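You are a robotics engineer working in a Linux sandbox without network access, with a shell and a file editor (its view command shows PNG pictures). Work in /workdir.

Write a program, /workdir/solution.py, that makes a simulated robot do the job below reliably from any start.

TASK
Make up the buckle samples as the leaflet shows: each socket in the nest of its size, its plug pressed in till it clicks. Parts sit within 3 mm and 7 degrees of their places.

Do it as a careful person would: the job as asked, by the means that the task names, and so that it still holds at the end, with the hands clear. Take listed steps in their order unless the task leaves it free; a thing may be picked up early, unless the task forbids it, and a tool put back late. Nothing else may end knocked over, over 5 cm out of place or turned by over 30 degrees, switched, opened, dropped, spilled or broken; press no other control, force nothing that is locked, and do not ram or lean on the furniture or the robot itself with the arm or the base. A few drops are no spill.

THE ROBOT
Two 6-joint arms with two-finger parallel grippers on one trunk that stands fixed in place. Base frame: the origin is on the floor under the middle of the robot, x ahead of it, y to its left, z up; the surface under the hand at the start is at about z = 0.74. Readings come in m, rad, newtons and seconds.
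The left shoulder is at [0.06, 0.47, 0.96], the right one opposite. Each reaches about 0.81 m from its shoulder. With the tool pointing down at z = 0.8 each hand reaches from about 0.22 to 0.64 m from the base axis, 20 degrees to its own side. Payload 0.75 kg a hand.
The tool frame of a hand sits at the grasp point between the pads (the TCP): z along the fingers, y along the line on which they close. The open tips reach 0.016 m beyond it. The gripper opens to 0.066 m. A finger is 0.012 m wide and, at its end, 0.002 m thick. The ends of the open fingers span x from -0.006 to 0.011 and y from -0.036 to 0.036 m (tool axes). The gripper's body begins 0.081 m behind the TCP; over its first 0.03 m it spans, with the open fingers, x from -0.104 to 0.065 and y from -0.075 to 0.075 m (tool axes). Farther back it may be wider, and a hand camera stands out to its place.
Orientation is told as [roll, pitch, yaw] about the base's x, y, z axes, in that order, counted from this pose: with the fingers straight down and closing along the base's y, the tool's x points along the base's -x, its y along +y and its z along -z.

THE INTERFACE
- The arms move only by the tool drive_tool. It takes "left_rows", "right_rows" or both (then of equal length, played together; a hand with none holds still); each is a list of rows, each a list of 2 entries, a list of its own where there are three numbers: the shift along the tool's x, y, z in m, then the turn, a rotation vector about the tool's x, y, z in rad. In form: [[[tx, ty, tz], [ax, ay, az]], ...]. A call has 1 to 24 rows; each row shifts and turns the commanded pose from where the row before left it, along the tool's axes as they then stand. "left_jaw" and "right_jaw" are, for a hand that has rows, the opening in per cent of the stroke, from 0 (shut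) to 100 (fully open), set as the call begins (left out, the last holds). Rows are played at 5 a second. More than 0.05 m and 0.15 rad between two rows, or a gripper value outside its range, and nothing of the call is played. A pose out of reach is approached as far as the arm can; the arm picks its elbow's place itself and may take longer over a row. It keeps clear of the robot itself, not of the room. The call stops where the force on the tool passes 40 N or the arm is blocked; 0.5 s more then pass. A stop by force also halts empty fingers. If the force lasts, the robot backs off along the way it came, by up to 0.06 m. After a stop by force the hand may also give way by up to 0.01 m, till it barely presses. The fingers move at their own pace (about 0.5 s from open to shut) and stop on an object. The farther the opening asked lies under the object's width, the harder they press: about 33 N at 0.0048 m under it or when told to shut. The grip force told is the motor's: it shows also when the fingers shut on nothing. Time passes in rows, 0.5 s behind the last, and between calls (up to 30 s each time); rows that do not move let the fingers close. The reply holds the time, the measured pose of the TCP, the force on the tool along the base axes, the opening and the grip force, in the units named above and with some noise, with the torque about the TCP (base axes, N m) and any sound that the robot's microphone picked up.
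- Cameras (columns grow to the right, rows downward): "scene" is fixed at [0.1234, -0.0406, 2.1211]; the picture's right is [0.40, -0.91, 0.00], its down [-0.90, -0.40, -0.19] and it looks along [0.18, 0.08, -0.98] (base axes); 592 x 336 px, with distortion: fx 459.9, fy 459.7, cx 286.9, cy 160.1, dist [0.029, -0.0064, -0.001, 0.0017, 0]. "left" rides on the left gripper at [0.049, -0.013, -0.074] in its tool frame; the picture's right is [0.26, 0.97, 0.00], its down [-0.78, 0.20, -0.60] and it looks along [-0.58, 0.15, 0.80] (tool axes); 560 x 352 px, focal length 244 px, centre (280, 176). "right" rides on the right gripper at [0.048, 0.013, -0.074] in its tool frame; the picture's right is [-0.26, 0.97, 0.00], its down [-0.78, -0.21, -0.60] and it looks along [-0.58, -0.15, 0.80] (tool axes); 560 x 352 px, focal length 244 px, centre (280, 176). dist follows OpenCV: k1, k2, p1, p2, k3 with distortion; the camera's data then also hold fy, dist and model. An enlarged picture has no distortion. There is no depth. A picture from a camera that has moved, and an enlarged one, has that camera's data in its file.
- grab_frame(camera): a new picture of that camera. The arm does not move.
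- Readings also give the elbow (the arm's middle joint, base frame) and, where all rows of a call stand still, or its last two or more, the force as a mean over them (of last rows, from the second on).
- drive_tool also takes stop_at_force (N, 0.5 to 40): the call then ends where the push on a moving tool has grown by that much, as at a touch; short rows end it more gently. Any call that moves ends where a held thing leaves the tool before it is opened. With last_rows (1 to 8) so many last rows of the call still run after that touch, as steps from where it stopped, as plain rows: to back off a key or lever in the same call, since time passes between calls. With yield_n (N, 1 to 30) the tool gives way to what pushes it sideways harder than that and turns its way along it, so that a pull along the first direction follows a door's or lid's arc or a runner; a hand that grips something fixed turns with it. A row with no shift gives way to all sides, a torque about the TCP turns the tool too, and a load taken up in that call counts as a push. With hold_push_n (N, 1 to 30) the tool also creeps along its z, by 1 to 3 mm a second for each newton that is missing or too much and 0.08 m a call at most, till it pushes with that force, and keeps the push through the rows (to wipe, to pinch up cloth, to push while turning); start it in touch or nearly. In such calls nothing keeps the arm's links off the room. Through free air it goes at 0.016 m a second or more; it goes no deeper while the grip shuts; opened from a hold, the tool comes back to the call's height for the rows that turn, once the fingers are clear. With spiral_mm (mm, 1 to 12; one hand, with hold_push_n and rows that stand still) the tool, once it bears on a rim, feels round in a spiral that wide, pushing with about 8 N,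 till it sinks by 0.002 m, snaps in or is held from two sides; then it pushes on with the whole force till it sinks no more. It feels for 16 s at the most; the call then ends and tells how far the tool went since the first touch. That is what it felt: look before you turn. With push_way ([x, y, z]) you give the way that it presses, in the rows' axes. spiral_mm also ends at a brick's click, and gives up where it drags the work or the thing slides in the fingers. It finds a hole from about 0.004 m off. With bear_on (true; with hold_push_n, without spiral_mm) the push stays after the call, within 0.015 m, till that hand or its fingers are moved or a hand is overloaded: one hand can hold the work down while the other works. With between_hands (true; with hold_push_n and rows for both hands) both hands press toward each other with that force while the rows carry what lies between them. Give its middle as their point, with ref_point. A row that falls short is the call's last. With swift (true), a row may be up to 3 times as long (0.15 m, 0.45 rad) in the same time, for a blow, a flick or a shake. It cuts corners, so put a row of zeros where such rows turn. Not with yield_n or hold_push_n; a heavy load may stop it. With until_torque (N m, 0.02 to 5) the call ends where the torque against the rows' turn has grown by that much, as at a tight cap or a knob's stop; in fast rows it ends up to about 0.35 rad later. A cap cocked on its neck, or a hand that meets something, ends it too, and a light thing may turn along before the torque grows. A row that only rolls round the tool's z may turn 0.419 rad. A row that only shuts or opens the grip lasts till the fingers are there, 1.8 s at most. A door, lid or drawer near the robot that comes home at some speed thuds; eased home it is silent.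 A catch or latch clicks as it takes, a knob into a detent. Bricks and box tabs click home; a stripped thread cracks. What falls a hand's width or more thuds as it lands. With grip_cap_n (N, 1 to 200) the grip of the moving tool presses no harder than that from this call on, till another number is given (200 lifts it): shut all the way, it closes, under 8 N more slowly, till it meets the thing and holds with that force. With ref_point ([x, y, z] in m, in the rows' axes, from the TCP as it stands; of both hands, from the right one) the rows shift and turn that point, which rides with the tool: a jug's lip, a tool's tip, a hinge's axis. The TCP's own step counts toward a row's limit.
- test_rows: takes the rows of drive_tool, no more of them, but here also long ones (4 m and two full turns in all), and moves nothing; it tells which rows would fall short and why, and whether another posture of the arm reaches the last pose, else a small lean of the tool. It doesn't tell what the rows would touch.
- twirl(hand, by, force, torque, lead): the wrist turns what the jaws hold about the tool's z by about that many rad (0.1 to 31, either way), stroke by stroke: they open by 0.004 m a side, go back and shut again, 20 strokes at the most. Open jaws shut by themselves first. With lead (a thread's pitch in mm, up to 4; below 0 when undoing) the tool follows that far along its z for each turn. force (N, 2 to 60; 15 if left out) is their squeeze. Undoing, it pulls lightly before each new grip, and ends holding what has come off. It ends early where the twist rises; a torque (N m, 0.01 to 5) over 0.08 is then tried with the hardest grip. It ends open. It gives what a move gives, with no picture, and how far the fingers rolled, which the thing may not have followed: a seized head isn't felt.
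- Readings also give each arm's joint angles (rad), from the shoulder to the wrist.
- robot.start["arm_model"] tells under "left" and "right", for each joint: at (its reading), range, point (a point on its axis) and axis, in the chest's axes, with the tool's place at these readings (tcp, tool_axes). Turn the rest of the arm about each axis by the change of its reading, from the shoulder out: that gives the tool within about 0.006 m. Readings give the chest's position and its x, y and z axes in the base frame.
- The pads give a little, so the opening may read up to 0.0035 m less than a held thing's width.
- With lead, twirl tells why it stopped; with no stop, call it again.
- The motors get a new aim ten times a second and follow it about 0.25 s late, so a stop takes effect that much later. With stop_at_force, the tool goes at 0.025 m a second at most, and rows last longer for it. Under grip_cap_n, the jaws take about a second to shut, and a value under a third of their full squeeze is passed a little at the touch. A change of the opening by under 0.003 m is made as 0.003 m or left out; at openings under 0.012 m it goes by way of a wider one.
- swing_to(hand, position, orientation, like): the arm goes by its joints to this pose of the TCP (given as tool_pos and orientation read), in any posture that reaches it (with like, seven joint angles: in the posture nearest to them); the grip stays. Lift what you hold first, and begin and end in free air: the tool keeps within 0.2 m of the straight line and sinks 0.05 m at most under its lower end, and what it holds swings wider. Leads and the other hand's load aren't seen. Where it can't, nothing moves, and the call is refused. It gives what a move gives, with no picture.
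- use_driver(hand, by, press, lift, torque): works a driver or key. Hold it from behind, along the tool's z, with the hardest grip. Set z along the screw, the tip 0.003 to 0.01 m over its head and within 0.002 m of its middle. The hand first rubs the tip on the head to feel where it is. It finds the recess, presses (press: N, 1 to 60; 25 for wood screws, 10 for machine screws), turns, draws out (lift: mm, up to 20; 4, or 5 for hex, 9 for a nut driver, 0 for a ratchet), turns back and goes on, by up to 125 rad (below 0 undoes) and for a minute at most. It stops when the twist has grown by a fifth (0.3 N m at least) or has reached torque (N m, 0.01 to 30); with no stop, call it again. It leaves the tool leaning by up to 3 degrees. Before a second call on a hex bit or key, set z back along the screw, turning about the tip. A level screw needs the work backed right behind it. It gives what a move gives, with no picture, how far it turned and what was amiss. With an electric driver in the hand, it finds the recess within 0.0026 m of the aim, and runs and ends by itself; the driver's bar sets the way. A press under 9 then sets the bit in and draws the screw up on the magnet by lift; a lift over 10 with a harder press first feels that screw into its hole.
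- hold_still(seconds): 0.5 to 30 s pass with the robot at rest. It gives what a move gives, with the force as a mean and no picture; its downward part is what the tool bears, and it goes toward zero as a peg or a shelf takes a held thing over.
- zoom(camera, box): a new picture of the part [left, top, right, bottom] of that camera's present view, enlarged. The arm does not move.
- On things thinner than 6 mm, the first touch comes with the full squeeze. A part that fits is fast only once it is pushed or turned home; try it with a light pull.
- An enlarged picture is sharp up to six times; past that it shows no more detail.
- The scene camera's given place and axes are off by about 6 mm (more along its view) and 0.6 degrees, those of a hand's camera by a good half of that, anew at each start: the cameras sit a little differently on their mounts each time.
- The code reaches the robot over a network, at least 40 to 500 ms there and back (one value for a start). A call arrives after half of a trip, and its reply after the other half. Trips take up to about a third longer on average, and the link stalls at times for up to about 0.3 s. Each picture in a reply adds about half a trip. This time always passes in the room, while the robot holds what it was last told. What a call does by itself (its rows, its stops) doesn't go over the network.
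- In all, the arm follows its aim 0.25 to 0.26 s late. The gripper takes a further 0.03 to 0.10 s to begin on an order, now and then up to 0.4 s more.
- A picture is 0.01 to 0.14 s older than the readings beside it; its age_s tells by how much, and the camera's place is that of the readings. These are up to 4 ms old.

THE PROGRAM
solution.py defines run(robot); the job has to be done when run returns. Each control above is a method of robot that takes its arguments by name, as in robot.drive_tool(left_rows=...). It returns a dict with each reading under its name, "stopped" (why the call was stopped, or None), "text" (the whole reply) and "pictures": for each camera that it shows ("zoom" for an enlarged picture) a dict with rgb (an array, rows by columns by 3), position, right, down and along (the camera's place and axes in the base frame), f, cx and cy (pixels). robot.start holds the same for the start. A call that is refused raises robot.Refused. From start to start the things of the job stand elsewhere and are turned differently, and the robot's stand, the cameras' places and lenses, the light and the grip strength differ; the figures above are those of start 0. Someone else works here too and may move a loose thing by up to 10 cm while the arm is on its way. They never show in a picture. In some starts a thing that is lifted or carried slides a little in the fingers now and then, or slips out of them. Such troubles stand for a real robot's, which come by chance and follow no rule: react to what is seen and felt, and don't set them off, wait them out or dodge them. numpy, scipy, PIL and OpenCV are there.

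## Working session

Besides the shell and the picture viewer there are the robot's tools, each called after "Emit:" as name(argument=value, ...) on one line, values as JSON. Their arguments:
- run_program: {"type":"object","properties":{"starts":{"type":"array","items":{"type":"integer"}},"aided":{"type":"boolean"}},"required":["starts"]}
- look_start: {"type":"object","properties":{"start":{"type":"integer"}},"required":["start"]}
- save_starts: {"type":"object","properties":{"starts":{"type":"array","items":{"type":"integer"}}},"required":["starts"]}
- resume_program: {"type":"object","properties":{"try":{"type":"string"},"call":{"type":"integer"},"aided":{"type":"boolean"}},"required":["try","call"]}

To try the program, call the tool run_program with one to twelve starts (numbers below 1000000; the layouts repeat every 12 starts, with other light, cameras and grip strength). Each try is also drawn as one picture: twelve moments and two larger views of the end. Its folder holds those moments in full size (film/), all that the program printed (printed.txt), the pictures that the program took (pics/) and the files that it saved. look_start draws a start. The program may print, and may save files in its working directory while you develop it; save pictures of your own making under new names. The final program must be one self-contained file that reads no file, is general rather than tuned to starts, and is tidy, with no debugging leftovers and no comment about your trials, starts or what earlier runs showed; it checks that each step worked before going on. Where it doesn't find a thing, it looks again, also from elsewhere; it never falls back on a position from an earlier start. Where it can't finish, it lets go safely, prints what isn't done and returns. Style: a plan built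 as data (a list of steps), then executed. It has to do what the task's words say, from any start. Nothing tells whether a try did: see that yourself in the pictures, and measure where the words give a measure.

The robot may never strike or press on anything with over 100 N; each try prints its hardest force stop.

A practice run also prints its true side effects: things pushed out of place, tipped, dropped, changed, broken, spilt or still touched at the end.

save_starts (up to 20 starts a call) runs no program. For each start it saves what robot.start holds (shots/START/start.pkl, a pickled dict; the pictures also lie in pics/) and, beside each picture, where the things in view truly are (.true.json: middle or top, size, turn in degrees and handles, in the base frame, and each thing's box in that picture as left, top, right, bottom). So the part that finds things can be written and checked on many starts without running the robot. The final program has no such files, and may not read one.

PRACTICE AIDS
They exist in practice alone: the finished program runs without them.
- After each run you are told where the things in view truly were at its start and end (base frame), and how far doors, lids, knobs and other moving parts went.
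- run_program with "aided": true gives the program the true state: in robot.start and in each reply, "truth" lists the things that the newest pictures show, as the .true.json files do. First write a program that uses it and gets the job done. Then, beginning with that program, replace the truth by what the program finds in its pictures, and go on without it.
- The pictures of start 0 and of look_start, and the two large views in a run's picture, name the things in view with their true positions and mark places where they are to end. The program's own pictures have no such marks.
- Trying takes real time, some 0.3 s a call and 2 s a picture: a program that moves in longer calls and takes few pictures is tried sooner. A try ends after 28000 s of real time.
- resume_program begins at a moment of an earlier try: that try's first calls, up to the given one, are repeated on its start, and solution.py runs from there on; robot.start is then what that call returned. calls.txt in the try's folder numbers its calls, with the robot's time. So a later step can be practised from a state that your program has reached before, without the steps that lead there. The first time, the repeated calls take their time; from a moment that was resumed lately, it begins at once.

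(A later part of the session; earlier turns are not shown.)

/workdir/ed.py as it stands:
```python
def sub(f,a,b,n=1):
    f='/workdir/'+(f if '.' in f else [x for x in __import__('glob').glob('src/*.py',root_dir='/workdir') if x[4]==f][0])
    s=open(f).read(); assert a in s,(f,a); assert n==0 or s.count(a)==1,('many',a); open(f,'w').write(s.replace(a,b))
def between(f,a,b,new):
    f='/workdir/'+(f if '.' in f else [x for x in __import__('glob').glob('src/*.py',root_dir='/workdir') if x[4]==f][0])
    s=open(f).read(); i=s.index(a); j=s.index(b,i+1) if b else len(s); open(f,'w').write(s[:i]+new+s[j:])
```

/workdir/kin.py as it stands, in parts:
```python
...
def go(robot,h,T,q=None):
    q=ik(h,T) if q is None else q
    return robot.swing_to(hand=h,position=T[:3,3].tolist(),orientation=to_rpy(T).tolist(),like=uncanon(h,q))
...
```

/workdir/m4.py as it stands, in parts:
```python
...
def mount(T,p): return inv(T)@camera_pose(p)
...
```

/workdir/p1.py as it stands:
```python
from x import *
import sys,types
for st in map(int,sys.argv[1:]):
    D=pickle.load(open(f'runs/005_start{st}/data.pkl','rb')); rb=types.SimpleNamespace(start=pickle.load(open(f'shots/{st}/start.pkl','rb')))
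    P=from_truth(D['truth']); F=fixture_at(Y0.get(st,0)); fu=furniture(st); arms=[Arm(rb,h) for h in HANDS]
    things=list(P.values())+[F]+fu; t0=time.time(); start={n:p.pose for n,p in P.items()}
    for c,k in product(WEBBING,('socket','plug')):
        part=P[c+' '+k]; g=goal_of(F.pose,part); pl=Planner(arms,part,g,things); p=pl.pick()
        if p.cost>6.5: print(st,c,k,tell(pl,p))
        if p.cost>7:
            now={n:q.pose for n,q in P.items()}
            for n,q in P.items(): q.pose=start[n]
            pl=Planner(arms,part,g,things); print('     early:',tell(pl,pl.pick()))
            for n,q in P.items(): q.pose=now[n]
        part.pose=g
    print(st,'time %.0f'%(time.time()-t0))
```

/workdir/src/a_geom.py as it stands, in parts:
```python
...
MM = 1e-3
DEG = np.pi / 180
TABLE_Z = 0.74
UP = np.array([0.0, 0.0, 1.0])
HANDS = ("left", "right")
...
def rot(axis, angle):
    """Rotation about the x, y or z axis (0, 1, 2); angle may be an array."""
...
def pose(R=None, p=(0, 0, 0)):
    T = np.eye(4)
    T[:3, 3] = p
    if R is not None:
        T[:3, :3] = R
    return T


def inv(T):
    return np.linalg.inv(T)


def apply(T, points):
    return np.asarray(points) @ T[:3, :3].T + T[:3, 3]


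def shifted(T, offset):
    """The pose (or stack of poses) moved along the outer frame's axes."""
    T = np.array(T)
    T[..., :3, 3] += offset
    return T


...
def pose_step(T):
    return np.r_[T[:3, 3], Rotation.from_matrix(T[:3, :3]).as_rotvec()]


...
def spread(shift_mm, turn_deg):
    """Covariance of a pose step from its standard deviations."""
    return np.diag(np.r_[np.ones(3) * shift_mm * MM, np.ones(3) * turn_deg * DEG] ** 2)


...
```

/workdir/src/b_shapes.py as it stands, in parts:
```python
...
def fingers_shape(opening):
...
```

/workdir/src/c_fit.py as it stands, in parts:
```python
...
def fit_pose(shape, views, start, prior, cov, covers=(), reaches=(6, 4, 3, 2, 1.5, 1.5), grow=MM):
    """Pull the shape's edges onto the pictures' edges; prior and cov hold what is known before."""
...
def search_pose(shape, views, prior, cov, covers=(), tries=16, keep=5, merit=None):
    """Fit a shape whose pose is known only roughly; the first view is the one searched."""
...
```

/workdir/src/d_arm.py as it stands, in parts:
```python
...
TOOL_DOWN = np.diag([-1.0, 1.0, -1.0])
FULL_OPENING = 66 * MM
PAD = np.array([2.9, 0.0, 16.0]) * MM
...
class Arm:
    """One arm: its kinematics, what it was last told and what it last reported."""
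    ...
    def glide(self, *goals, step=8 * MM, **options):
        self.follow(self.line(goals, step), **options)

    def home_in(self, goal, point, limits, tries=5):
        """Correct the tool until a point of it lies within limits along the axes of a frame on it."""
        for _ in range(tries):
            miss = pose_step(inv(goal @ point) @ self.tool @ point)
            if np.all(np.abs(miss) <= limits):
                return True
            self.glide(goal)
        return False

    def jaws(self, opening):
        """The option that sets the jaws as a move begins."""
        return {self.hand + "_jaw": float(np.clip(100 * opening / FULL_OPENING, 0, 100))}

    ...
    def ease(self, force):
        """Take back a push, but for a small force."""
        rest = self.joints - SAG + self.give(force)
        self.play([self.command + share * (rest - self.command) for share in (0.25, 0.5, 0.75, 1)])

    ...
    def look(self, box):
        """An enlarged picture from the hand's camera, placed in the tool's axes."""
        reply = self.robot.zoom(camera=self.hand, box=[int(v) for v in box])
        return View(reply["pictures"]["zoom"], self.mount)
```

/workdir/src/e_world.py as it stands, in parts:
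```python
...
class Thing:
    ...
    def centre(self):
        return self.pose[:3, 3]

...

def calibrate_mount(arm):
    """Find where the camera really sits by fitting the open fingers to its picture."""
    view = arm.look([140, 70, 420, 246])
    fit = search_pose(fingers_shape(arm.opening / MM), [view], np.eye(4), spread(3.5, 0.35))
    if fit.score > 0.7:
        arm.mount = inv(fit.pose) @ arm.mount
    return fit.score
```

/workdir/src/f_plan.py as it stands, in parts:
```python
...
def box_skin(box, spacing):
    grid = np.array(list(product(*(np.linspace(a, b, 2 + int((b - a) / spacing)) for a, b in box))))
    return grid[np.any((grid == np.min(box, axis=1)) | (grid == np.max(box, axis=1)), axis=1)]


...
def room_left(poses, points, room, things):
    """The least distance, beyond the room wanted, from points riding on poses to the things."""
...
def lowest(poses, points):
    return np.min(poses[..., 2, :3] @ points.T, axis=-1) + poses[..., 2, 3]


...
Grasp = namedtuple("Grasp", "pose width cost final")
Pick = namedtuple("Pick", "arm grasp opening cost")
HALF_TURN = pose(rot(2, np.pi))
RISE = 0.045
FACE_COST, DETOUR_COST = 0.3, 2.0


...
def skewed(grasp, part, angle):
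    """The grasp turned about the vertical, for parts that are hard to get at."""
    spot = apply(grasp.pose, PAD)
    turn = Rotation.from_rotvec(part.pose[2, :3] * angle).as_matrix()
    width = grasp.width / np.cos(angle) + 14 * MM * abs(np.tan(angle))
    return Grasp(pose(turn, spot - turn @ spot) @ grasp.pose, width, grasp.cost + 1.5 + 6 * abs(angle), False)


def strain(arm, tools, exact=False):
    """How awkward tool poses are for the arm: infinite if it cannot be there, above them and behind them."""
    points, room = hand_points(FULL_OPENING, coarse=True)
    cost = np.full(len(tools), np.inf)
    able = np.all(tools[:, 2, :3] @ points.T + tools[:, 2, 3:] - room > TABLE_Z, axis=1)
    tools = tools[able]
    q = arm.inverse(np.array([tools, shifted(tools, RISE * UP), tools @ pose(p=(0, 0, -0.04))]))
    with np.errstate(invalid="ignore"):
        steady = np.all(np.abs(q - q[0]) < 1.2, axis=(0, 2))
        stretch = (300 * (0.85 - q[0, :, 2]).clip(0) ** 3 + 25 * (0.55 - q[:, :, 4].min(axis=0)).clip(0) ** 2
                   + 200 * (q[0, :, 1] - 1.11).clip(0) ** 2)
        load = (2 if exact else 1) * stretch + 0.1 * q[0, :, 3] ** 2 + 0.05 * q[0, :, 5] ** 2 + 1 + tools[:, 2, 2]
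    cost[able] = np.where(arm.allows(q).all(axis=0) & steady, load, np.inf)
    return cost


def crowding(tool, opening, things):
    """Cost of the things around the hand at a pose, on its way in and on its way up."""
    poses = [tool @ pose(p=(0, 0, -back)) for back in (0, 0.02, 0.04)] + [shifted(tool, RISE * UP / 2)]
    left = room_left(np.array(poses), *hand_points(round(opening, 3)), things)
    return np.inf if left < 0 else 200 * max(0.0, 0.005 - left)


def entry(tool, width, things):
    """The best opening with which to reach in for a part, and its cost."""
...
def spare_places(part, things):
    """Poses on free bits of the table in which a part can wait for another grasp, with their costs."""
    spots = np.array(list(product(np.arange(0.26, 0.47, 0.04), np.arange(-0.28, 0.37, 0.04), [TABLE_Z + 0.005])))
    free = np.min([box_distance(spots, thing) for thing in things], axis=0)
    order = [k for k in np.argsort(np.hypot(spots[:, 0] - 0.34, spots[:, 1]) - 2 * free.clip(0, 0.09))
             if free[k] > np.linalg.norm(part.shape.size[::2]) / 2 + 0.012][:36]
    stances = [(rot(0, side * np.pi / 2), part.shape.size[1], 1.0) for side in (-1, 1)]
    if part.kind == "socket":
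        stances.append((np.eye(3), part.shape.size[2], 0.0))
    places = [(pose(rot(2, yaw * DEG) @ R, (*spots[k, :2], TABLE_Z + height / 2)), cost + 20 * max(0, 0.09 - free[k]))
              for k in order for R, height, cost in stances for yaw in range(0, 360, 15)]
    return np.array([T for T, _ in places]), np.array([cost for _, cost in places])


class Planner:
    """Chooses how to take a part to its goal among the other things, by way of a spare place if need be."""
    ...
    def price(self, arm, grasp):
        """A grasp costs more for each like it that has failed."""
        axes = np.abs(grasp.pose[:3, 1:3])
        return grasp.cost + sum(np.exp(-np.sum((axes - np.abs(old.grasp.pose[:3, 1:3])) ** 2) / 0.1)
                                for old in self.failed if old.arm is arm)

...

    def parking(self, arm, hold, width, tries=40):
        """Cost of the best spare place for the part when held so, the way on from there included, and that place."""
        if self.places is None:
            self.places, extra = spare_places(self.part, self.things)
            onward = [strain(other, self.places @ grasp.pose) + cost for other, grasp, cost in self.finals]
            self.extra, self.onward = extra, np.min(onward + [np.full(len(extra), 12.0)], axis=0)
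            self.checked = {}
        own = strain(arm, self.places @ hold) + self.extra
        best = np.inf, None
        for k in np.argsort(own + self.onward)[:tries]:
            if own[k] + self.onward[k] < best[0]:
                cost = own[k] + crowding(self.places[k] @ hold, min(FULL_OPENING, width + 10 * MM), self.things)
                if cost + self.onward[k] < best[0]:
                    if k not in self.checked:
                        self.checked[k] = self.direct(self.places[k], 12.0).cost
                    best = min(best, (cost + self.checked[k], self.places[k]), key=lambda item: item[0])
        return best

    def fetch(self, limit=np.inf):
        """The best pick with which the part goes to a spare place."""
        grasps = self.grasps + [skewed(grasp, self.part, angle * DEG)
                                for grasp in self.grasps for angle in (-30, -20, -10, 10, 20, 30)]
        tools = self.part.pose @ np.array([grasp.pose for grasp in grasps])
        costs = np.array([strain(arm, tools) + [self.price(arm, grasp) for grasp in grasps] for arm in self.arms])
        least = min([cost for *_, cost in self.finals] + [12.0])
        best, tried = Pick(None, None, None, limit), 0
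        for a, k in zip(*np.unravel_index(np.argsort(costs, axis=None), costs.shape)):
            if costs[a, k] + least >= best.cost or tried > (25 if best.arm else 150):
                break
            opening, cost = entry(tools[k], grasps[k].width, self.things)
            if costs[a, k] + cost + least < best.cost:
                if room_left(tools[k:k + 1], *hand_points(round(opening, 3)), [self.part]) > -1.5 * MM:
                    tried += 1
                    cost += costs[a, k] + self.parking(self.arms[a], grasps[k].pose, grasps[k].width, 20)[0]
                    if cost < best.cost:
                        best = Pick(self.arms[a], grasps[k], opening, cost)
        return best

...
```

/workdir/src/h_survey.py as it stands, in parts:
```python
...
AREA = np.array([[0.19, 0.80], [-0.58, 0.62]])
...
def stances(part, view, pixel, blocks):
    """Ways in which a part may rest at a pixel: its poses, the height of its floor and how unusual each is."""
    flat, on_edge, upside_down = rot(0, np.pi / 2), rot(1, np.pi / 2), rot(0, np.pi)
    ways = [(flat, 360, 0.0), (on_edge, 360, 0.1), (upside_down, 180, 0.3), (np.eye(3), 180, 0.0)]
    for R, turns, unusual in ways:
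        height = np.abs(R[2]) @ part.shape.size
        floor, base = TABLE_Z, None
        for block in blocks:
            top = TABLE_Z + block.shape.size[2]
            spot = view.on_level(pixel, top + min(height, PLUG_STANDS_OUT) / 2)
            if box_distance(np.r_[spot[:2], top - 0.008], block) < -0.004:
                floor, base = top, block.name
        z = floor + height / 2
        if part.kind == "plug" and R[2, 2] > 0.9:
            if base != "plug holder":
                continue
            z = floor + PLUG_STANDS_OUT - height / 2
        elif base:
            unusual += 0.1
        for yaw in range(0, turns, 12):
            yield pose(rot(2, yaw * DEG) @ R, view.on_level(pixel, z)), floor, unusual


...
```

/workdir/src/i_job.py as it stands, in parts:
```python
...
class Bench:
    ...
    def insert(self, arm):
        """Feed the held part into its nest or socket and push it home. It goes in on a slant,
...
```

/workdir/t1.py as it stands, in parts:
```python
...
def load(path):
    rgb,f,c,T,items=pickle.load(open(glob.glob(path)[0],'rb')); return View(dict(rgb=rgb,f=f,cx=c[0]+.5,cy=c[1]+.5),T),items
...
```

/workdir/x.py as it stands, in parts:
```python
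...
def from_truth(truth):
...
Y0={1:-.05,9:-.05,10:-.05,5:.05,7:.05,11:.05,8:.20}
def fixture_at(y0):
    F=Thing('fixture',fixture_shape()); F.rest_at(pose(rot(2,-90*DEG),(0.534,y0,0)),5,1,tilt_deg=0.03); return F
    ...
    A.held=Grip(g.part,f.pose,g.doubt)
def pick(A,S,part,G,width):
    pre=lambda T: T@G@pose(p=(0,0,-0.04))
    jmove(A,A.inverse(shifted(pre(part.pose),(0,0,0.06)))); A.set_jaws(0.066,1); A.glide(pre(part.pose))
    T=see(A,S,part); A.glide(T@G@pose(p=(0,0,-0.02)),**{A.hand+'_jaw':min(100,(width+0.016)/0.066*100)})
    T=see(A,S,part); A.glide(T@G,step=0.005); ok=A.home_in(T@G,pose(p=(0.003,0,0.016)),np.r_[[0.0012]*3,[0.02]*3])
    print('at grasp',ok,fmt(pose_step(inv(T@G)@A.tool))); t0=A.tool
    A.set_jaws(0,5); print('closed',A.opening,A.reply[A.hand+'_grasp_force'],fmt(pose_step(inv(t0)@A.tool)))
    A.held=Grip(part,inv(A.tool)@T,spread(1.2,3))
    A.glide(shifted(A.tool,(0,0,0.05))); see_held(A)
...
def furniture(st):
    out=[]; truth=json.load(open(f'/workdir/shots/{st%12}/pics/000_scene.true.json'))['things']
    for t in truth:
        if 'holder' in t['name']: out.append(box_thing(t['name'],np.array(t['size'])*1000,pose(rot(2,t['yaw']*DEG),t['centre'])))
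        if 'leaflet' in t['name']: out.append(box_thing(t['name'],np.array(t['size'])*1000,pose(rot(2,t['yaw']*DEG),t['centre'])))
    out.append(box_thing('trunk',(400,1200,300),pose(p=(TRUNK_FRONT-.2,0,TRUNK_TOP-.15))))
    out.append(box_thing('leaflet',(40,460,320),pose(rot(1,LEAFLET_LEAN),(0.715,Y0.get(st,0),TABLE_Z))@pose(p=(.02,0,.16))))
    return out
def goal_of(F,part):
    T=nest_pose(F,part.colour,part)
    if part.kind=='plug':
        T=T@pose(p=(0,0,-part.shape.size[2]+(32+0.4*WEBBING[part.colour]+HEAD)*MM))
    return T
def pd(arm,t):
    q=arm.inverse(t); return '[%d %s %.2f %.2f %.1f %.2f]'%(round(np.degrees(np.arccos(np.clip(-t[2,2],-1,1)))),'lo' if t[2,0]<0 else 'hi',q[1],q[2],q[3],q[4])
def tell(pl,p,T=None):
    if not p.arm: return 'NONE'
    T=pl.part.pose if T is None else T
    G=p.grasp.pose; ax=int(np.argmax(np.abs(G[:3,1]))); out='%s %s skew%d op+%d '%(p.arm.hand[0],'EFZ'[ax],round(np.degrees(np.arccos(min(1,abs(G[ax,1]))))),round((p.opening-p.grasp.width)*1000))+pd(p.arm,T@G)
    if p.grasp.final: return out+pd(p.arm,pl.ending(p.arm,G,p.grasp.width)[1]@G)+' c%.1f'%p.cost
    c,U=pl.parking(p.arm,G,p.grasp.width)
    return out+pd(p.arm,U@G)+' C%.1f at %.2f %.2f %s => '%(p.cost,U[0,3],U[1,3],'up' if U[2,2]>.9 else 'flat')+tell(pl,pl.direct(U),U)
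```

```bash
cd /workdir; cp -r src my/src_ctx4; cat > my/edit1.py <<'E'
import sys; sys.path.insert(0,'/workdir')
from ed import *
# --- mount
between('e','def calibrate_mount',None,'''def calibrate_mount(arm):
    """Find where the camera really sits by fitting the open fingers to its picture; tells whether that worked."""
    view, fingers, doubt = arm.look([140, 70, 420, 246]), fingers_shape(arm.opening / MM), spread(3.5, 0.35)
    fits = [fit_pose(fingers, [view], pose(p=arm.mount[:3, 2] * depth), np.eye(4), doubt, (), (24, 16, 10, 6, 4, 3, 2, 1.5))
            for depth in (-8 * MM, 0, 8 * MM)]
    fit = max(fits + [search_pose(fingers, [view], np.eye(4), doubt)], key=lambda fit: fit.score)
    if fit.score > 0.85:
        arm.mount = inv(fit.pose) @ arm.mount
    return fit.score > 0.85
''')
between('d','    def home_in','    def jaws','''    def home_in(self, goal, point, limits, tries):
        """Correct the tool until a point of it lies within limits along the axes of a frame on it."""
        for _ in range(tries):
            if np.all(np.abs(pose_step(inv(goal @ point) @ self.tool @ point)) <= limits):
                break
            self.glide(goal)

''')
# --- planner
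sub('f','''Pick = namedtuple("Pick", "arm grasp opening cost")''','''Pick = namedtuple("Pick", "arm grasp opening cost slid", defaults=[None])''')
sub('f','FACE_COST, DETOUR_COST = 0.3, 2.0','FACE_COST, DETOUR_COST, SLIDE_COST = 0.3, 2.0, 6.0')
sub('f','''def strain(arm, tools, exact=False):''','''def touches_of(part, spot, opening):
    """Ways to set the fingertips side by side on a spot on top of a part, as tool poses in its axes."""
    grasps = []
    for heading, lean in product(np.arange(0, 360, 10) * DEG, np.arange(-60, 61, 5) * DEG):
        R = part.pose[:3, :3].T @ rot(2, heading) @ rot(1, lean) @ TOOL_DOWN
        edge = PAD + (4.9 * MM * np.clip(-6 * lean, -1, 1), 0, 0)
        grasps.append(Grasp(pose(R, spot - R @ edge), opening, 0.0, False))
    return grasps


def strain(arm, tools, exact=False):''')
sub('f','''    if part.kind == "socket":
        stances.append((np.eye(3), part.shape.size[2], 0.0))
''','''    if part.kind == "socket":
        stances += [(np.eye(3), part.shape.size[2], 0.0), (rot(1, np.pi / 2), part.shape.size[0], 2.0)]
''')
between('f','    def parking','    def fetch','''    def parking(self, arm, hold, width, tries=40):
        """Cost of the best spare place for the part when held so, the way on from there included, and the pose
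        in which to let it go. If it cannot be laid flat it is set down on one end, tilted as little as will do."""
        if self.places is None:
            self.places, extra = spare_places(self.part, self.things)
            onward = [strain(other, self.places @ grasp.pose) + cost for other, grasp, cost in self.finals]
            self.extra, self.onward = extra, np.min(onward + [np.full(len(extra), 12.0)], axis=0)
            self.checked = {}
        best = np.inf, None
        for tilt in (0, 15, -15, 30, -30, 50, -50, 90, -90):
            if 0.08 * abs(tilt) + self.onward.min() >= best[0]:
                break
            poses = self.places @ pose(rot(0, tilt * DEG))
            poses = shifted(poses, np.outer(TABLE_Z - lowest(poses, self.part.shape.corners), UP))
            own = strain(arm, poses @ hold) + self.extra + 0.08 * abs(tilt)
            own[(tilt != 0) & (np.abs(self.places[:, 2, 1]) < 0.5)] = np.inf
            for k in np.argsort(own + self.onward)[:tries]:
                if own[k] + self.onward[k] < best[0]:
                    cost = own[k] + crowding(poses[k] @ hold, min(FULL_OPENING, width + 10 * MM), self.things)
                    if cost + self.onward[k] < best[0]:
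                        if k not in self.checked:
                            self.checked[k] = self.direct(self.places[k], 12.0).cost
                        best = min(best, (cost + self.checked[k], poses[k]), key=lambda item: item[0])
        return best

''')
sub('f','''        grasps = self.grasps + [skewed(grasp, self.part, angle * DEG)
                                for grasp in self.grasps for angle in (-30, -20, -10, 10, 20, 30)]''',
'''        grasps = self.grasps + [skewed(grasp, self.part, angle * DEG) for grasp in self.grasps
                                for angle in (-30, -20, -10, 10, 20, 30) if abs(grasp.pose[2, 1]) < 0.5]''')
between('f','    def pick',None,'''    def ease(self, T, limit):
        """What it would cost to grip the part at a pose, if that is less than a limit."""
        tools = T @ np.array([grasp.pose for grasp in self.grasps])
        costs = np.min([strain(arm, tools) for arm in self.arms], axis=0) + [grasp.cost for grasp in self.grasps]
        for k in np.argsort(costs)[:8]:
            if costs[k] < limit:
                limit = min(limit, costs[k] + entry(tools[k], self.grasps[k].width, self.things)[1])
        return limit

    def touch(self, grasps, poses):
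        """The best of some touches for a part that passes through poses."""
        tools = np.array(poses)[:, None] @ np.array([grasp.pose for grasp in grasps])
        best = Pick(None, None, None, np.inf)
        for arm in self.arms:
            costs = np.max([strain(arm, tool) for tool in tools[[0, -1]]], axis=0) + [self.price(arm, grasp) for grasp in grasps]
            for k in np.argsort(costs)[:25]:
                if costs[k] < best.cost:
                    cost = costs[k] + max(crowding(tool, grasps[k].width, self.things) for tool in tools[:, k])
                    if cost < best.cost:
                        best = Pick(arm, grasps[k], grasps[k].width, cost)
        return best

    def slide(self, limit):
        """The best way to slide a part that lies flat on the table to where it is easier to grip."""
        part, best, ways = self.part, Pick(None, None, None, limit), []
        if abs(part.pose[2, 1]) < 0.95 or part.centre[2] > TABLE_Z + 0.012 or limit < 0:
            return best
        skin = box_skin(np.outer(part.shape.size / MM, (-0.5, 0.5)), 15) * MM
        room = min(4 * MM, room_left(part.pose[None], skin, MM, self.things))
        for distance, heading in product((0.025, 0.05, 0.08, 0.11), np.arange(0, 360, 15) * DEG):
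            way = np.array([shifted(part.pose, rot(2, heading)[:, 0] * distance * share) for share in np.linspace(0, 1, 5)])
            if room_left(way, skin, room, self.things) > 0 and way[-1, 0, 3] > AREA[0, 0] + 0.05:
                ways.append((self.ease(way[-1], limit) + 10 * distance, way))
        spot = part.shape.size / 2 * (0, np.sign(part.pose[2, 1]), 1) - (0, 0, 13 * MM)
        grasps = touches_of(part, spot, 6 * MM)
        for cost, way in sorted(ways, key=lambda item: item[0])[:12]:
            if cost < best.cost:
                pick = self.touch(grasps, way)
                best = min(best, pick._replace(cost=pick.cost + cost, slid=way[-1]), key=lambda pick: pick.cost)
        return best

    def detour(self, limit=np.inf):
        """The best pick that takes the part to a handier spot; its arm is None if there is none."""
        best = self.fetch(limit - DETOUR_COST)
        best = best._replace(grasp=best.arm and best.grasp._replace(final=False), cost=best.cost + DETOUR_COST)
        slide = self.slide(min(best.cost, 20) - SLIDE_COST)
        return slide._replace(cost=slide.cost + SLIDE_COST) if slide.arm else best

    def pick(self):
        """The best pick of all; its arm is None if there is none."""
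        direct = self.direct(self.part.pose)
        detour = self.detour(direct.cost)
        return detour if detour.arm else direct
''')
sub('h','(on_edge, 360, 0.1)','(on_edge, 360, 0.25)')
sub('x.py',"    if p.grasp.final: return","    if p.slid is not None:\n        T0=pl.part.pose; pl.part.pose=p.slid; out+=' SLIDE c%.1f by %s ==> '%(p.cost,(p.slid-T0)[:2,3].round(3))+tell(pl,pl.pick()); pl.part.pose=T0; return out\n    if p.grasp.final: return")
sub('x.py',"'up' if U[2,2]>.9 else 'flat')+tell(pl,pl.direct(U),U)","'z%.2f'%U[2,2])+(tell(pl,pl.direct(U),U) if min(abs(U[2,2]),1-U[2,2])<.01 else '')")
E
python3 my/edit1.py; (python3 p1.py 0 1 2 3 4 5 > my/p1a.txt 2>&1 &) ; python3 p1.py 6 7 8 9 10 11 > my/p1b.txt 2>&1; sleep 15; cat my/p1a.txt my/p1b.txt | cut -c1-260
```

```text
0 white plug l Z skew39 op+0 [30 lo 1.12 0.78 0.1 0.73] SLIDE c8.3 by [0.028 0.106] ==> l E skew0 op+12 [35 hi 1.13 0.84 -0.7 0.96][35 hi 0.58 2.04 0.7 0.93] C4.7 at 0.34 0.28 z0.00 => l E skew0 op+12 [40 hi 0.61 2.05 -0.8 0.96][50 lo 0.73 1.58 1.4 0.61] c1.0
     early: l Z skew39 op+0 [30 lo 1.12 0.78 0.1 0.73] SLIDE c8.0 by [0.028 0.106] ==> l E skew0 op+12 [35 hi 1.13 0.84 -0.7 0.96][35 hi 0.58 2.04 0.7 0.93] C4.7 at 0.34 0.28 z0.00 => l E skew0 op+12 [40 hi 0.61 2.05 -0.8 0.96][50 lo 0.73 1.58 1.4 0.61] c1.0
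0 time 7
1 time 8
2 green socket NONE
     early: l F skew0 op+12 [55 lo 1.15 0.84 1.1 0.59][55 lo 1.07 1.00 -1.2 0.76] C5.7 at 0.34 -0.16 z1.00 => r E skew0 op+12 [30 hi 0.71 1.52 0.4 1.29][30 hi 0.99 0.91 -0.5 0.94] c0.5
2 time 7
3 white plug r Z skew35 op+0 [45 lo 1.15 0.83 0.4 0.43] SLIDE c12.0 by [ 0.   -0.05] ==> r Z skew0 op+12 [35 lo 1.11 0.86 -0.4 0.64][35 lo 0.71 1.71 -1.0 0.66] C7.7 at 0.38 -0.08 z0.00 => l E skew0 op+12 [35 lo 0.94 1.22 -0.7 0.58][55 hi 0.75 1.62 1.6 0.65] c1
     early: r Z skew35 op+0 [45 lo 1.15 0.83 0.4 0.43] SLIDE c12.0 by [ 0.   -0.05] ==> r Z skew0 op+12 [35 lo 1.11 0.86 -0.4 0.64][35 lo 0.64 1.87 -1.1 0.59] C7.7 at 0.38 -0.12 z0.00 => l E skew0 op+12 [35 lo 1.05 0.98 -0.6 0.67][55 hi 0.75 1.62 1.6 0.65] c1.
3 time 11
4 time 8
5 time 8
6 time 7
7 white plug NONE
     early: NONE
7 time 8
8 blue plug r E skew0 op+12 [50 lo 1.18 0.70 -0.5 0.49][40 hi 0.96 1.24 -0.3 1.58] C7.9 at 0.30 -0.16 z0.00 => l E skew0 op+12 [35 lo 1.02 1.04 -0.5 0.57][55 hi 0.61 1.92 1.9 0.58] c1.1
     early: r E skew0 op+12 [50 lo 1.18 0.70 -0.5 0.49][40 hi 0.96 1.24 -0.3 1.58] C7.9 at 0.30 -0.16 z0.00 => l E skew0 op+12 [35 lo 1.02 1.04 -0.5 0.57][55 hi 0.61 1.92 1.9 0.58] c1.1
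8 black plug r E skew0 op+6 [40 hi 1.01 0.96 -0.4 0.54][50 lo 1.06 1.11 -0.9 1.23] C7.7 at 0.46 -0.08 z0.00 => l E skew0 op+6 [35 lo 1.05 0.99 0.5 0.62][55 hi 0.82 1.44 1.4 0.71] c2.2
     early: l F skew0 op+12 [60 lo 1.21 0.73 -1.2 0.52][60 lo 0.93 1.24 -1.3 0.98] c4.4
8 time 13
9 time 7
10 time 7
11 green socket l F skew20 op+12 [45 hi 1.14 0.79 -0.8 0.72][45 hi 1.06 0.95 0.3 1.87] C8.4 at 0.30 0.12 z1.00 => l E skew0 op+12 [50 hi 1.07 0.96 -0.4 1.89][50 hi 1.05 0.96 1.0 0.84] c1.2
     early: l E skew0 op+12 [50 lo 1.18 0.73 0.9 0.80][50 lo 1.05 0.95 1.0 0.84] c2.5
11 time 8
```

```bash
cd /workdir; cat > p4.py <<'E'
from x import *
import sys,types
st=int(sys.argv[1]); name=sys.argv[2]
D=pickle.load(open(f'runs/005_start{st}/data.pkl','rb')); rb=types.SimpleNamespace(start=pickle.load(open(f'shots/{st}/start.pkl','rb')))
P=from_truth(D['truth']); F=fixture_at(Y0.get(st,0)); fu=furniture(st); arms=[Arm(rb,h) for h in HANDS]
things=list(P.values())+[F]+fu; part=P[name]; print(part.centre,[ (t.name,t.centre) for t in fu])
pl=Planner(arms,part,goal_of(F.pose,part),things)
spot = part.shape.size / 2 * (0, np.sign(part.pose[2, 1]), 1) - (0, 0, 13 * MM)
for sp in (spot,spot*(0,1,0)):
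  G=touches_of(part,sp,6*MM); tools=part.pose@np.array([g.pose for g in G])
  for a in arms:
    c=strain(a,tools)
    for k in np.argsort(c)[:4]: print(a.hand,'%.1f'%c[k],pd(a,tools[k]),crowding(tools[k],6*MM,pl.things))
for dx in (0,-.025,-.04):
    print([round(pl.ease(shifted(part.pose,(dx,dy,0)),30),1) for dy in (-.11,-.08,-.05,-.025,0,.05)])
E
python3 p4.py 7 'white plug'; python3 p4.py 3 'white plug'
```

```text
[ 0.636 -0.057  0.745] [('plug holder', array([ 0.537, -0.226,  0.758])), ('socket holder', array([0.551, 0.295, 0.748])), ('trunk', array([-0.005,  0.   ,  0.715])), ('leaflet', array([0.812, 0.05 , 0.869]))]
left inf [60 lo nan nan nan nan] inf
left inf [55 lo nan nan nan nan] inf
left inf [50 lo nan nan nan nan] inf
left inf [45 lo nan nan nan nan] 0.58132900907741
right 1.3 [45 lo 1.16 0.82 0.5 0.47] 0.07568169559298513
right 1.3 [45 lo 1.16 0.82 -0.5 0.47] 0.58132900907741
right 1.5 [55 lo 1.17 0.89 -1.2 0.49] inf
right 1.5 [55 lo 1.17 0.89 1.2 0.49] inf
left inf [60 lo nan nan nan nan] inf
left inf [55 lo nan nan nan nan] inf
left inf [50 lo nan nan nan nan] inf
left inf [45 lo nan nan nan nan] 0.58132900907741
right 0.8 [40 lo 1.14 0.80 -0.2 0.51] 0.0
right 0.8 [40 lo 1.14 0.81 0.1 0.50] 0.0
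right 0.9 [50 lo 1.15 0.88 0.9 0.51] inf
right 1.0 [50 lo 1.16 0.87 -0.9 0.53] inf
[30, 30, 30, 30, 30, 30]
[30, np.float64(0.4), 30, 30, 30, 30]
[30, np.float64(0.2), np.float64(1.3), 30, 30, 30]
[ 0.621 -0.03   0.745] [('plug holder', array([ 0.567, -0.253,  0.758])), ('trunk', array([-0.005,  0.   ,  0.715])), ('leaflet', array([0.812, 0.   , 0.869]))]
left inf [60 lo nan nan nan nan] inf
left inf [55 lo nan nan nan nan] inf
left inf [50 lo nan nan nan nan] inf
left inf [45 lo nan nan nan nan] 0.58132900907741
right 1.4 [50 lo 1.17 0.85 0.9 0.47] inf
right 1.5 [55 lo 1.15 0.93 1.2 0.42] inf
right 1.5 [50 lo 1.15 0.87 -0.9 0.43] inf
right 1.6 [45 lo 1.15 0.83 0.4 0.43] 0.58132900907741
left inf [60 lo nan nan nan nan] inf
left inf [55 lo nan nan nan nan] inf
left inf [50 lo nan nan nan nan] inf
left inf [45 lo nan nan nan nan] 0.58132900907741
right 1.1 [45 lo 1.16 0.81 -0.6 0.50] 0.58132900907741
right 1.1 [50 lo 1.15 0.88 0.9 0.47] inf
right 1.2 [45 hi 1.15 0.85 -0.6 0.48] inf
right 1.2 [55 lo 1.14 0.96 1.2 0.43] inf
[np.float64(3.1), np.float64(3.2), np.float64(3.2), np.float64(4.3), 30, 30]
[np.float64(3.5), np.float64(4.0), np.float64(5.6), 30, 30, 30]
[30, 30, 30, 30, 30, 30]
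```

```bash
cd /workdir; cat > my/edit2.py <<'E'
import sys; sys.path.insert(0,'/workdir')
from ed import *
between('f','def touches_of','def strain','''def fingertips(point, heading, lean):
    """The tool pose that sets the fingertips side by side on a point."""
    R = rot(2, heading) @ rot(1, lean) @ TOOL_DOWN
    return pose(R, point - R @ (PAD + (4.9 * MM * np.clip(-6 * lean, -1, 1), 0, 0)))


''')
between('f','    def touch(','    def detour','''    def touches(self, point, opening):
        """Picks that set the fingertips on a point on top of the part, with heading and lean, cheapest first."""
        angles = np.array(list(product(range(0, 360, 10), range(-60, 61, 5)))) * DEG
        tools = np.array([fingertips(point, *pair) for pair in angles])
        grasps = [Grasp(hold, opening, 0.0, False) for hold in inv(self.part.pose) @ tools]
        found = []
        for arm in self.arms:
            costs = strain(arm, tools) + [self.price(arm, grasp) for grasp in grasps]
            found += [(Pick(arm, grasps[k], opening, costs[k] + crowding(tools[k], opening, self.things)), *angles[k])
                      for k in np.argsort(costs)[:80] if np.isfinite(costs[k])]
        return sorted((item for item in found if np.isfinite(item[0].cost)), key=lambda item: item[0].cost)

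    def slide(self, limit):
        """The best way to slide a part that lies flat on the table to where it is easier to grip."""
        part, best, ways = self.part, Pick(None, None, None, limit), []
        if abs(part.pose[2, 1]) < 0.95 or part.centre[2] > TABLE_Z + 0.012 or limit < 0:
            return best
        spot = apply(part.pose, part.shape.size / 2 * (0, np.sign(part.pose[2, 1]), 1) - (0, 0, 13 * MM))
        skin = apply(part.pose, box_skin(np.outer(part.shape.size / MM, (-0.5, 0.5)), 15) * MM) - spot
        room = min(4 * MM, room_left(pose(p=spot)[None], skin, MM, self.things))
        shares = np.linspace(0, 1, 5)
        for distance, way, turn in product((0.03, 0.055, 0.08, 0.11), np.arange(0, 360, 15) * DEG, SLIDE_TURNS):
            path = np.array([pose(rot(2, turn * share), spot + rot(2, way)[:, 0] * distance * share) for share in shares])
            if room_left(path, skin, room, self.things) > 0 and path[-1, 0, 3] > AREA[0, 0] + 0.05:
                cost = self.ease(path[-1] @ shifted(part.pose, -spot), limit) + 10 * distance + abs(turn)
                ways.append((cost, path, turn))
        touches = self.touches(spot, SLIDE_OPENING)[:10]
        for cost, path, turn in sorted(ways, key=lambda item: item[0])[:30]:
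            for (pick, heading, lean), upright in product(touches, (0, 0.3, 0.6)):
                tools = np.array([fingertips(T[:3, 3], heading + turn * share, lean * (1 - upright * share))
                                  for T, share in zip(path, shares)])
                total = cost + max(pick.cost, strain(pick.arm, tools).max())
                if total < best.cost:
                    total += max(crowding(tool, pick.opening, self.things) for tool in tools[1:])
                    best = min(best, pick._replace(cost=total, slid=tools[1:]), key=lambda item: item.cost)
        return best

''')
sub('f','RISE = 0.045\n','RISE = 0.045\nSLIDE_OPENING, SLIDE_TURNS = 8 * MM, np.array([0, -35, 35]) * DEG\n')
sub('x.py',"pl.part.pose=p.slid; out+=' SLIDE c%.1f by %s ==> '%(p.cost,(p.slid-T0)[:2,3].round(3))","A=T0@G; B=p.slid[-1]; tn=np.arctan2(np.cross(A[:3,1],B[:3,1])[2],A[:3,1]@B[:3,1]); pl.part.pose=pose(rot(2,tn),apply(B,PAD)*(1,1,0))@shifted(T0,-apply(A,PAD)*(1,1,0)); out+=pd(p.arm,B)+' SLIDE c%.1f by %s %d ==> '%(p.cost,(pl.part.pose-T0)[:2,3].round(3),tn/DEG)")
E
python3 my/edit2.py; (python3 p1.py 0 3 > my/p1a.txt 2>&1 &) ; python3 p1.py 7 8 > my/p1b.txt 2>&1; sleep 10; cat my/p1a.txt my/p1b.txt | cut -c1-260
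```

```text
0 white plug l Z skew29 op+0 [35 lo 1.09 0.88 0.4 0.64][24 lo 1.01 0.96 0.1 0.75] SLIDE c8.0 by [0.029 0.106] 0 ==> l E skew0 op+12 [35 hi 1.13 0.84 -0.7 0.96][35 hi 0.58 2.04 0.7 0.93] C4.7 at 0.34 0.28 z0.00 => l E skew0 op+12 [40 hi 0.61 2.05 -0.8 0.96][50 
     early: l Z skew29 op+0 [35 lo 1.09 0.88 0.4 0.64][24 lo 1.01 0.96 0.1 0.75] SLIDE c8.0 by [0.029 0.106] 0 ==> l E skew0 op+12 [35 hi 1.13 0.84 -0.7 0.96][35 hi 0.58 2.04 0.7 0.93] C4.7 at 0.34 0.28 z0.00 => l E skew0 op+12 [40 hi 0.61 2.05 -0.8 0.96][50 l
0 time 12
3 white plug r Z skew35 op+0 [45 lo 1.15 0.83 0.4 0.43][32 lo 1.07 0.88 -0.3 0.69] SLIDE c10.2 by [-0.006 -0.08 ] -35 ==> r E skew0 op+12 [35 lo 1.15 0.78 0.6 0.83][35 lo 0.89 1.33 0.6 1.26] C5.1 at 0.38 -0.12 z0.00 => l E skew0 op+12 [40 lo 1.05 1.04 0.8 0.63
     early: r Z skew35 op+0 [45 lo 1.15 0.83 0.4 0.43][32 lo 1.07 0.88 -0.3 0.69] SLIDE c10.2 by [-0.006 -0.08 ] -35 ==> r E skew0 op+12 [35 lo 1.15 0.78 0.6 0.83][35 lo 0.89 1.33 0.6 1.26] C5.1 at 0.38 -0.12 z0.00 => l E skew0 op+12 [40 lo 1.05 1.04 0.8 0.63]
3 time 13
7 white plug r E skew36 op+0 [45 lo 1.16 0.82 -0.5 0.47][18 lo 1.12 0.71 -0.1 1.00] SLIDE c9.0 by [-0.039 -0.069] 0 ==> r E skew0 op+12 [35 hi 1.11 0.88 -0.7 0.91][35 hi 0.96 1.19 0.6 1.25] C5.0 at 0.34 -0.04 z0.00 => l E skew0 op+12 [30 lo 0.80 1.47 0.6 0.54]
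     early: r E skew36 op+0 [45 lo 1.16 0.82 -0.5 0.47][18 lo 1.12 0.71 -0.1 1.00] SLIDE c9.0 by [-0.039 -0.069] 0 ==> r E skew0 op+12 [35 hi 1.11 0.88 -0.7 0.91][35 hi 0.96 1.19 0.6 1.25] C5.0 at 0.34 -0.04 z0.00 => l E skew0 op+12 [30 lo 0.80 1.47 0.6 0.54][
7 time 14
8 blue plug r E skew0 op+12 [50 lo 1.18 0.70 -0.5 0.49][40 hi 0.96 1.24 -0.3 1.58] C7.9 at 0.30 -0.16 z0.00 => l E skew0 op+12 [35 lo 1.02 1.04 -0.5 0.57][55 hi 0.61 1.92 1.9 0.58] c1.1
     early: r E skew0 op+12 [50 lo 1.18 0.70 -0.5 0.49][40 hi 0.96 1.24 -0.3 1.58] C7.9 at 0.30 -0.16 z0.00 => l E skew0 op+12 [35 lo 1.02 1.04 -0.5 0.57][55 hi 0.61 1.92 1.9 0.58] c1.1
8 black plug r E skew0 op+6 [40 hi 1.01 0.96 -0.4 0.54][50 lo 1.06 1.11 -0.9 1.23] C7.7 at 0.46 -0.08 z0.00 => l E skew0 op+6 [35 lo 1.05 0.99 0.5 0.62][55 hi 0.82 1.44 1.4 0.71] c2.2
     early: l F skew0 op+12 [60 lo 1.21 0.73 -1.2 0.52][60 lo 0.93 1.24 -1.3 0.98] c4.4
8 time 14
```

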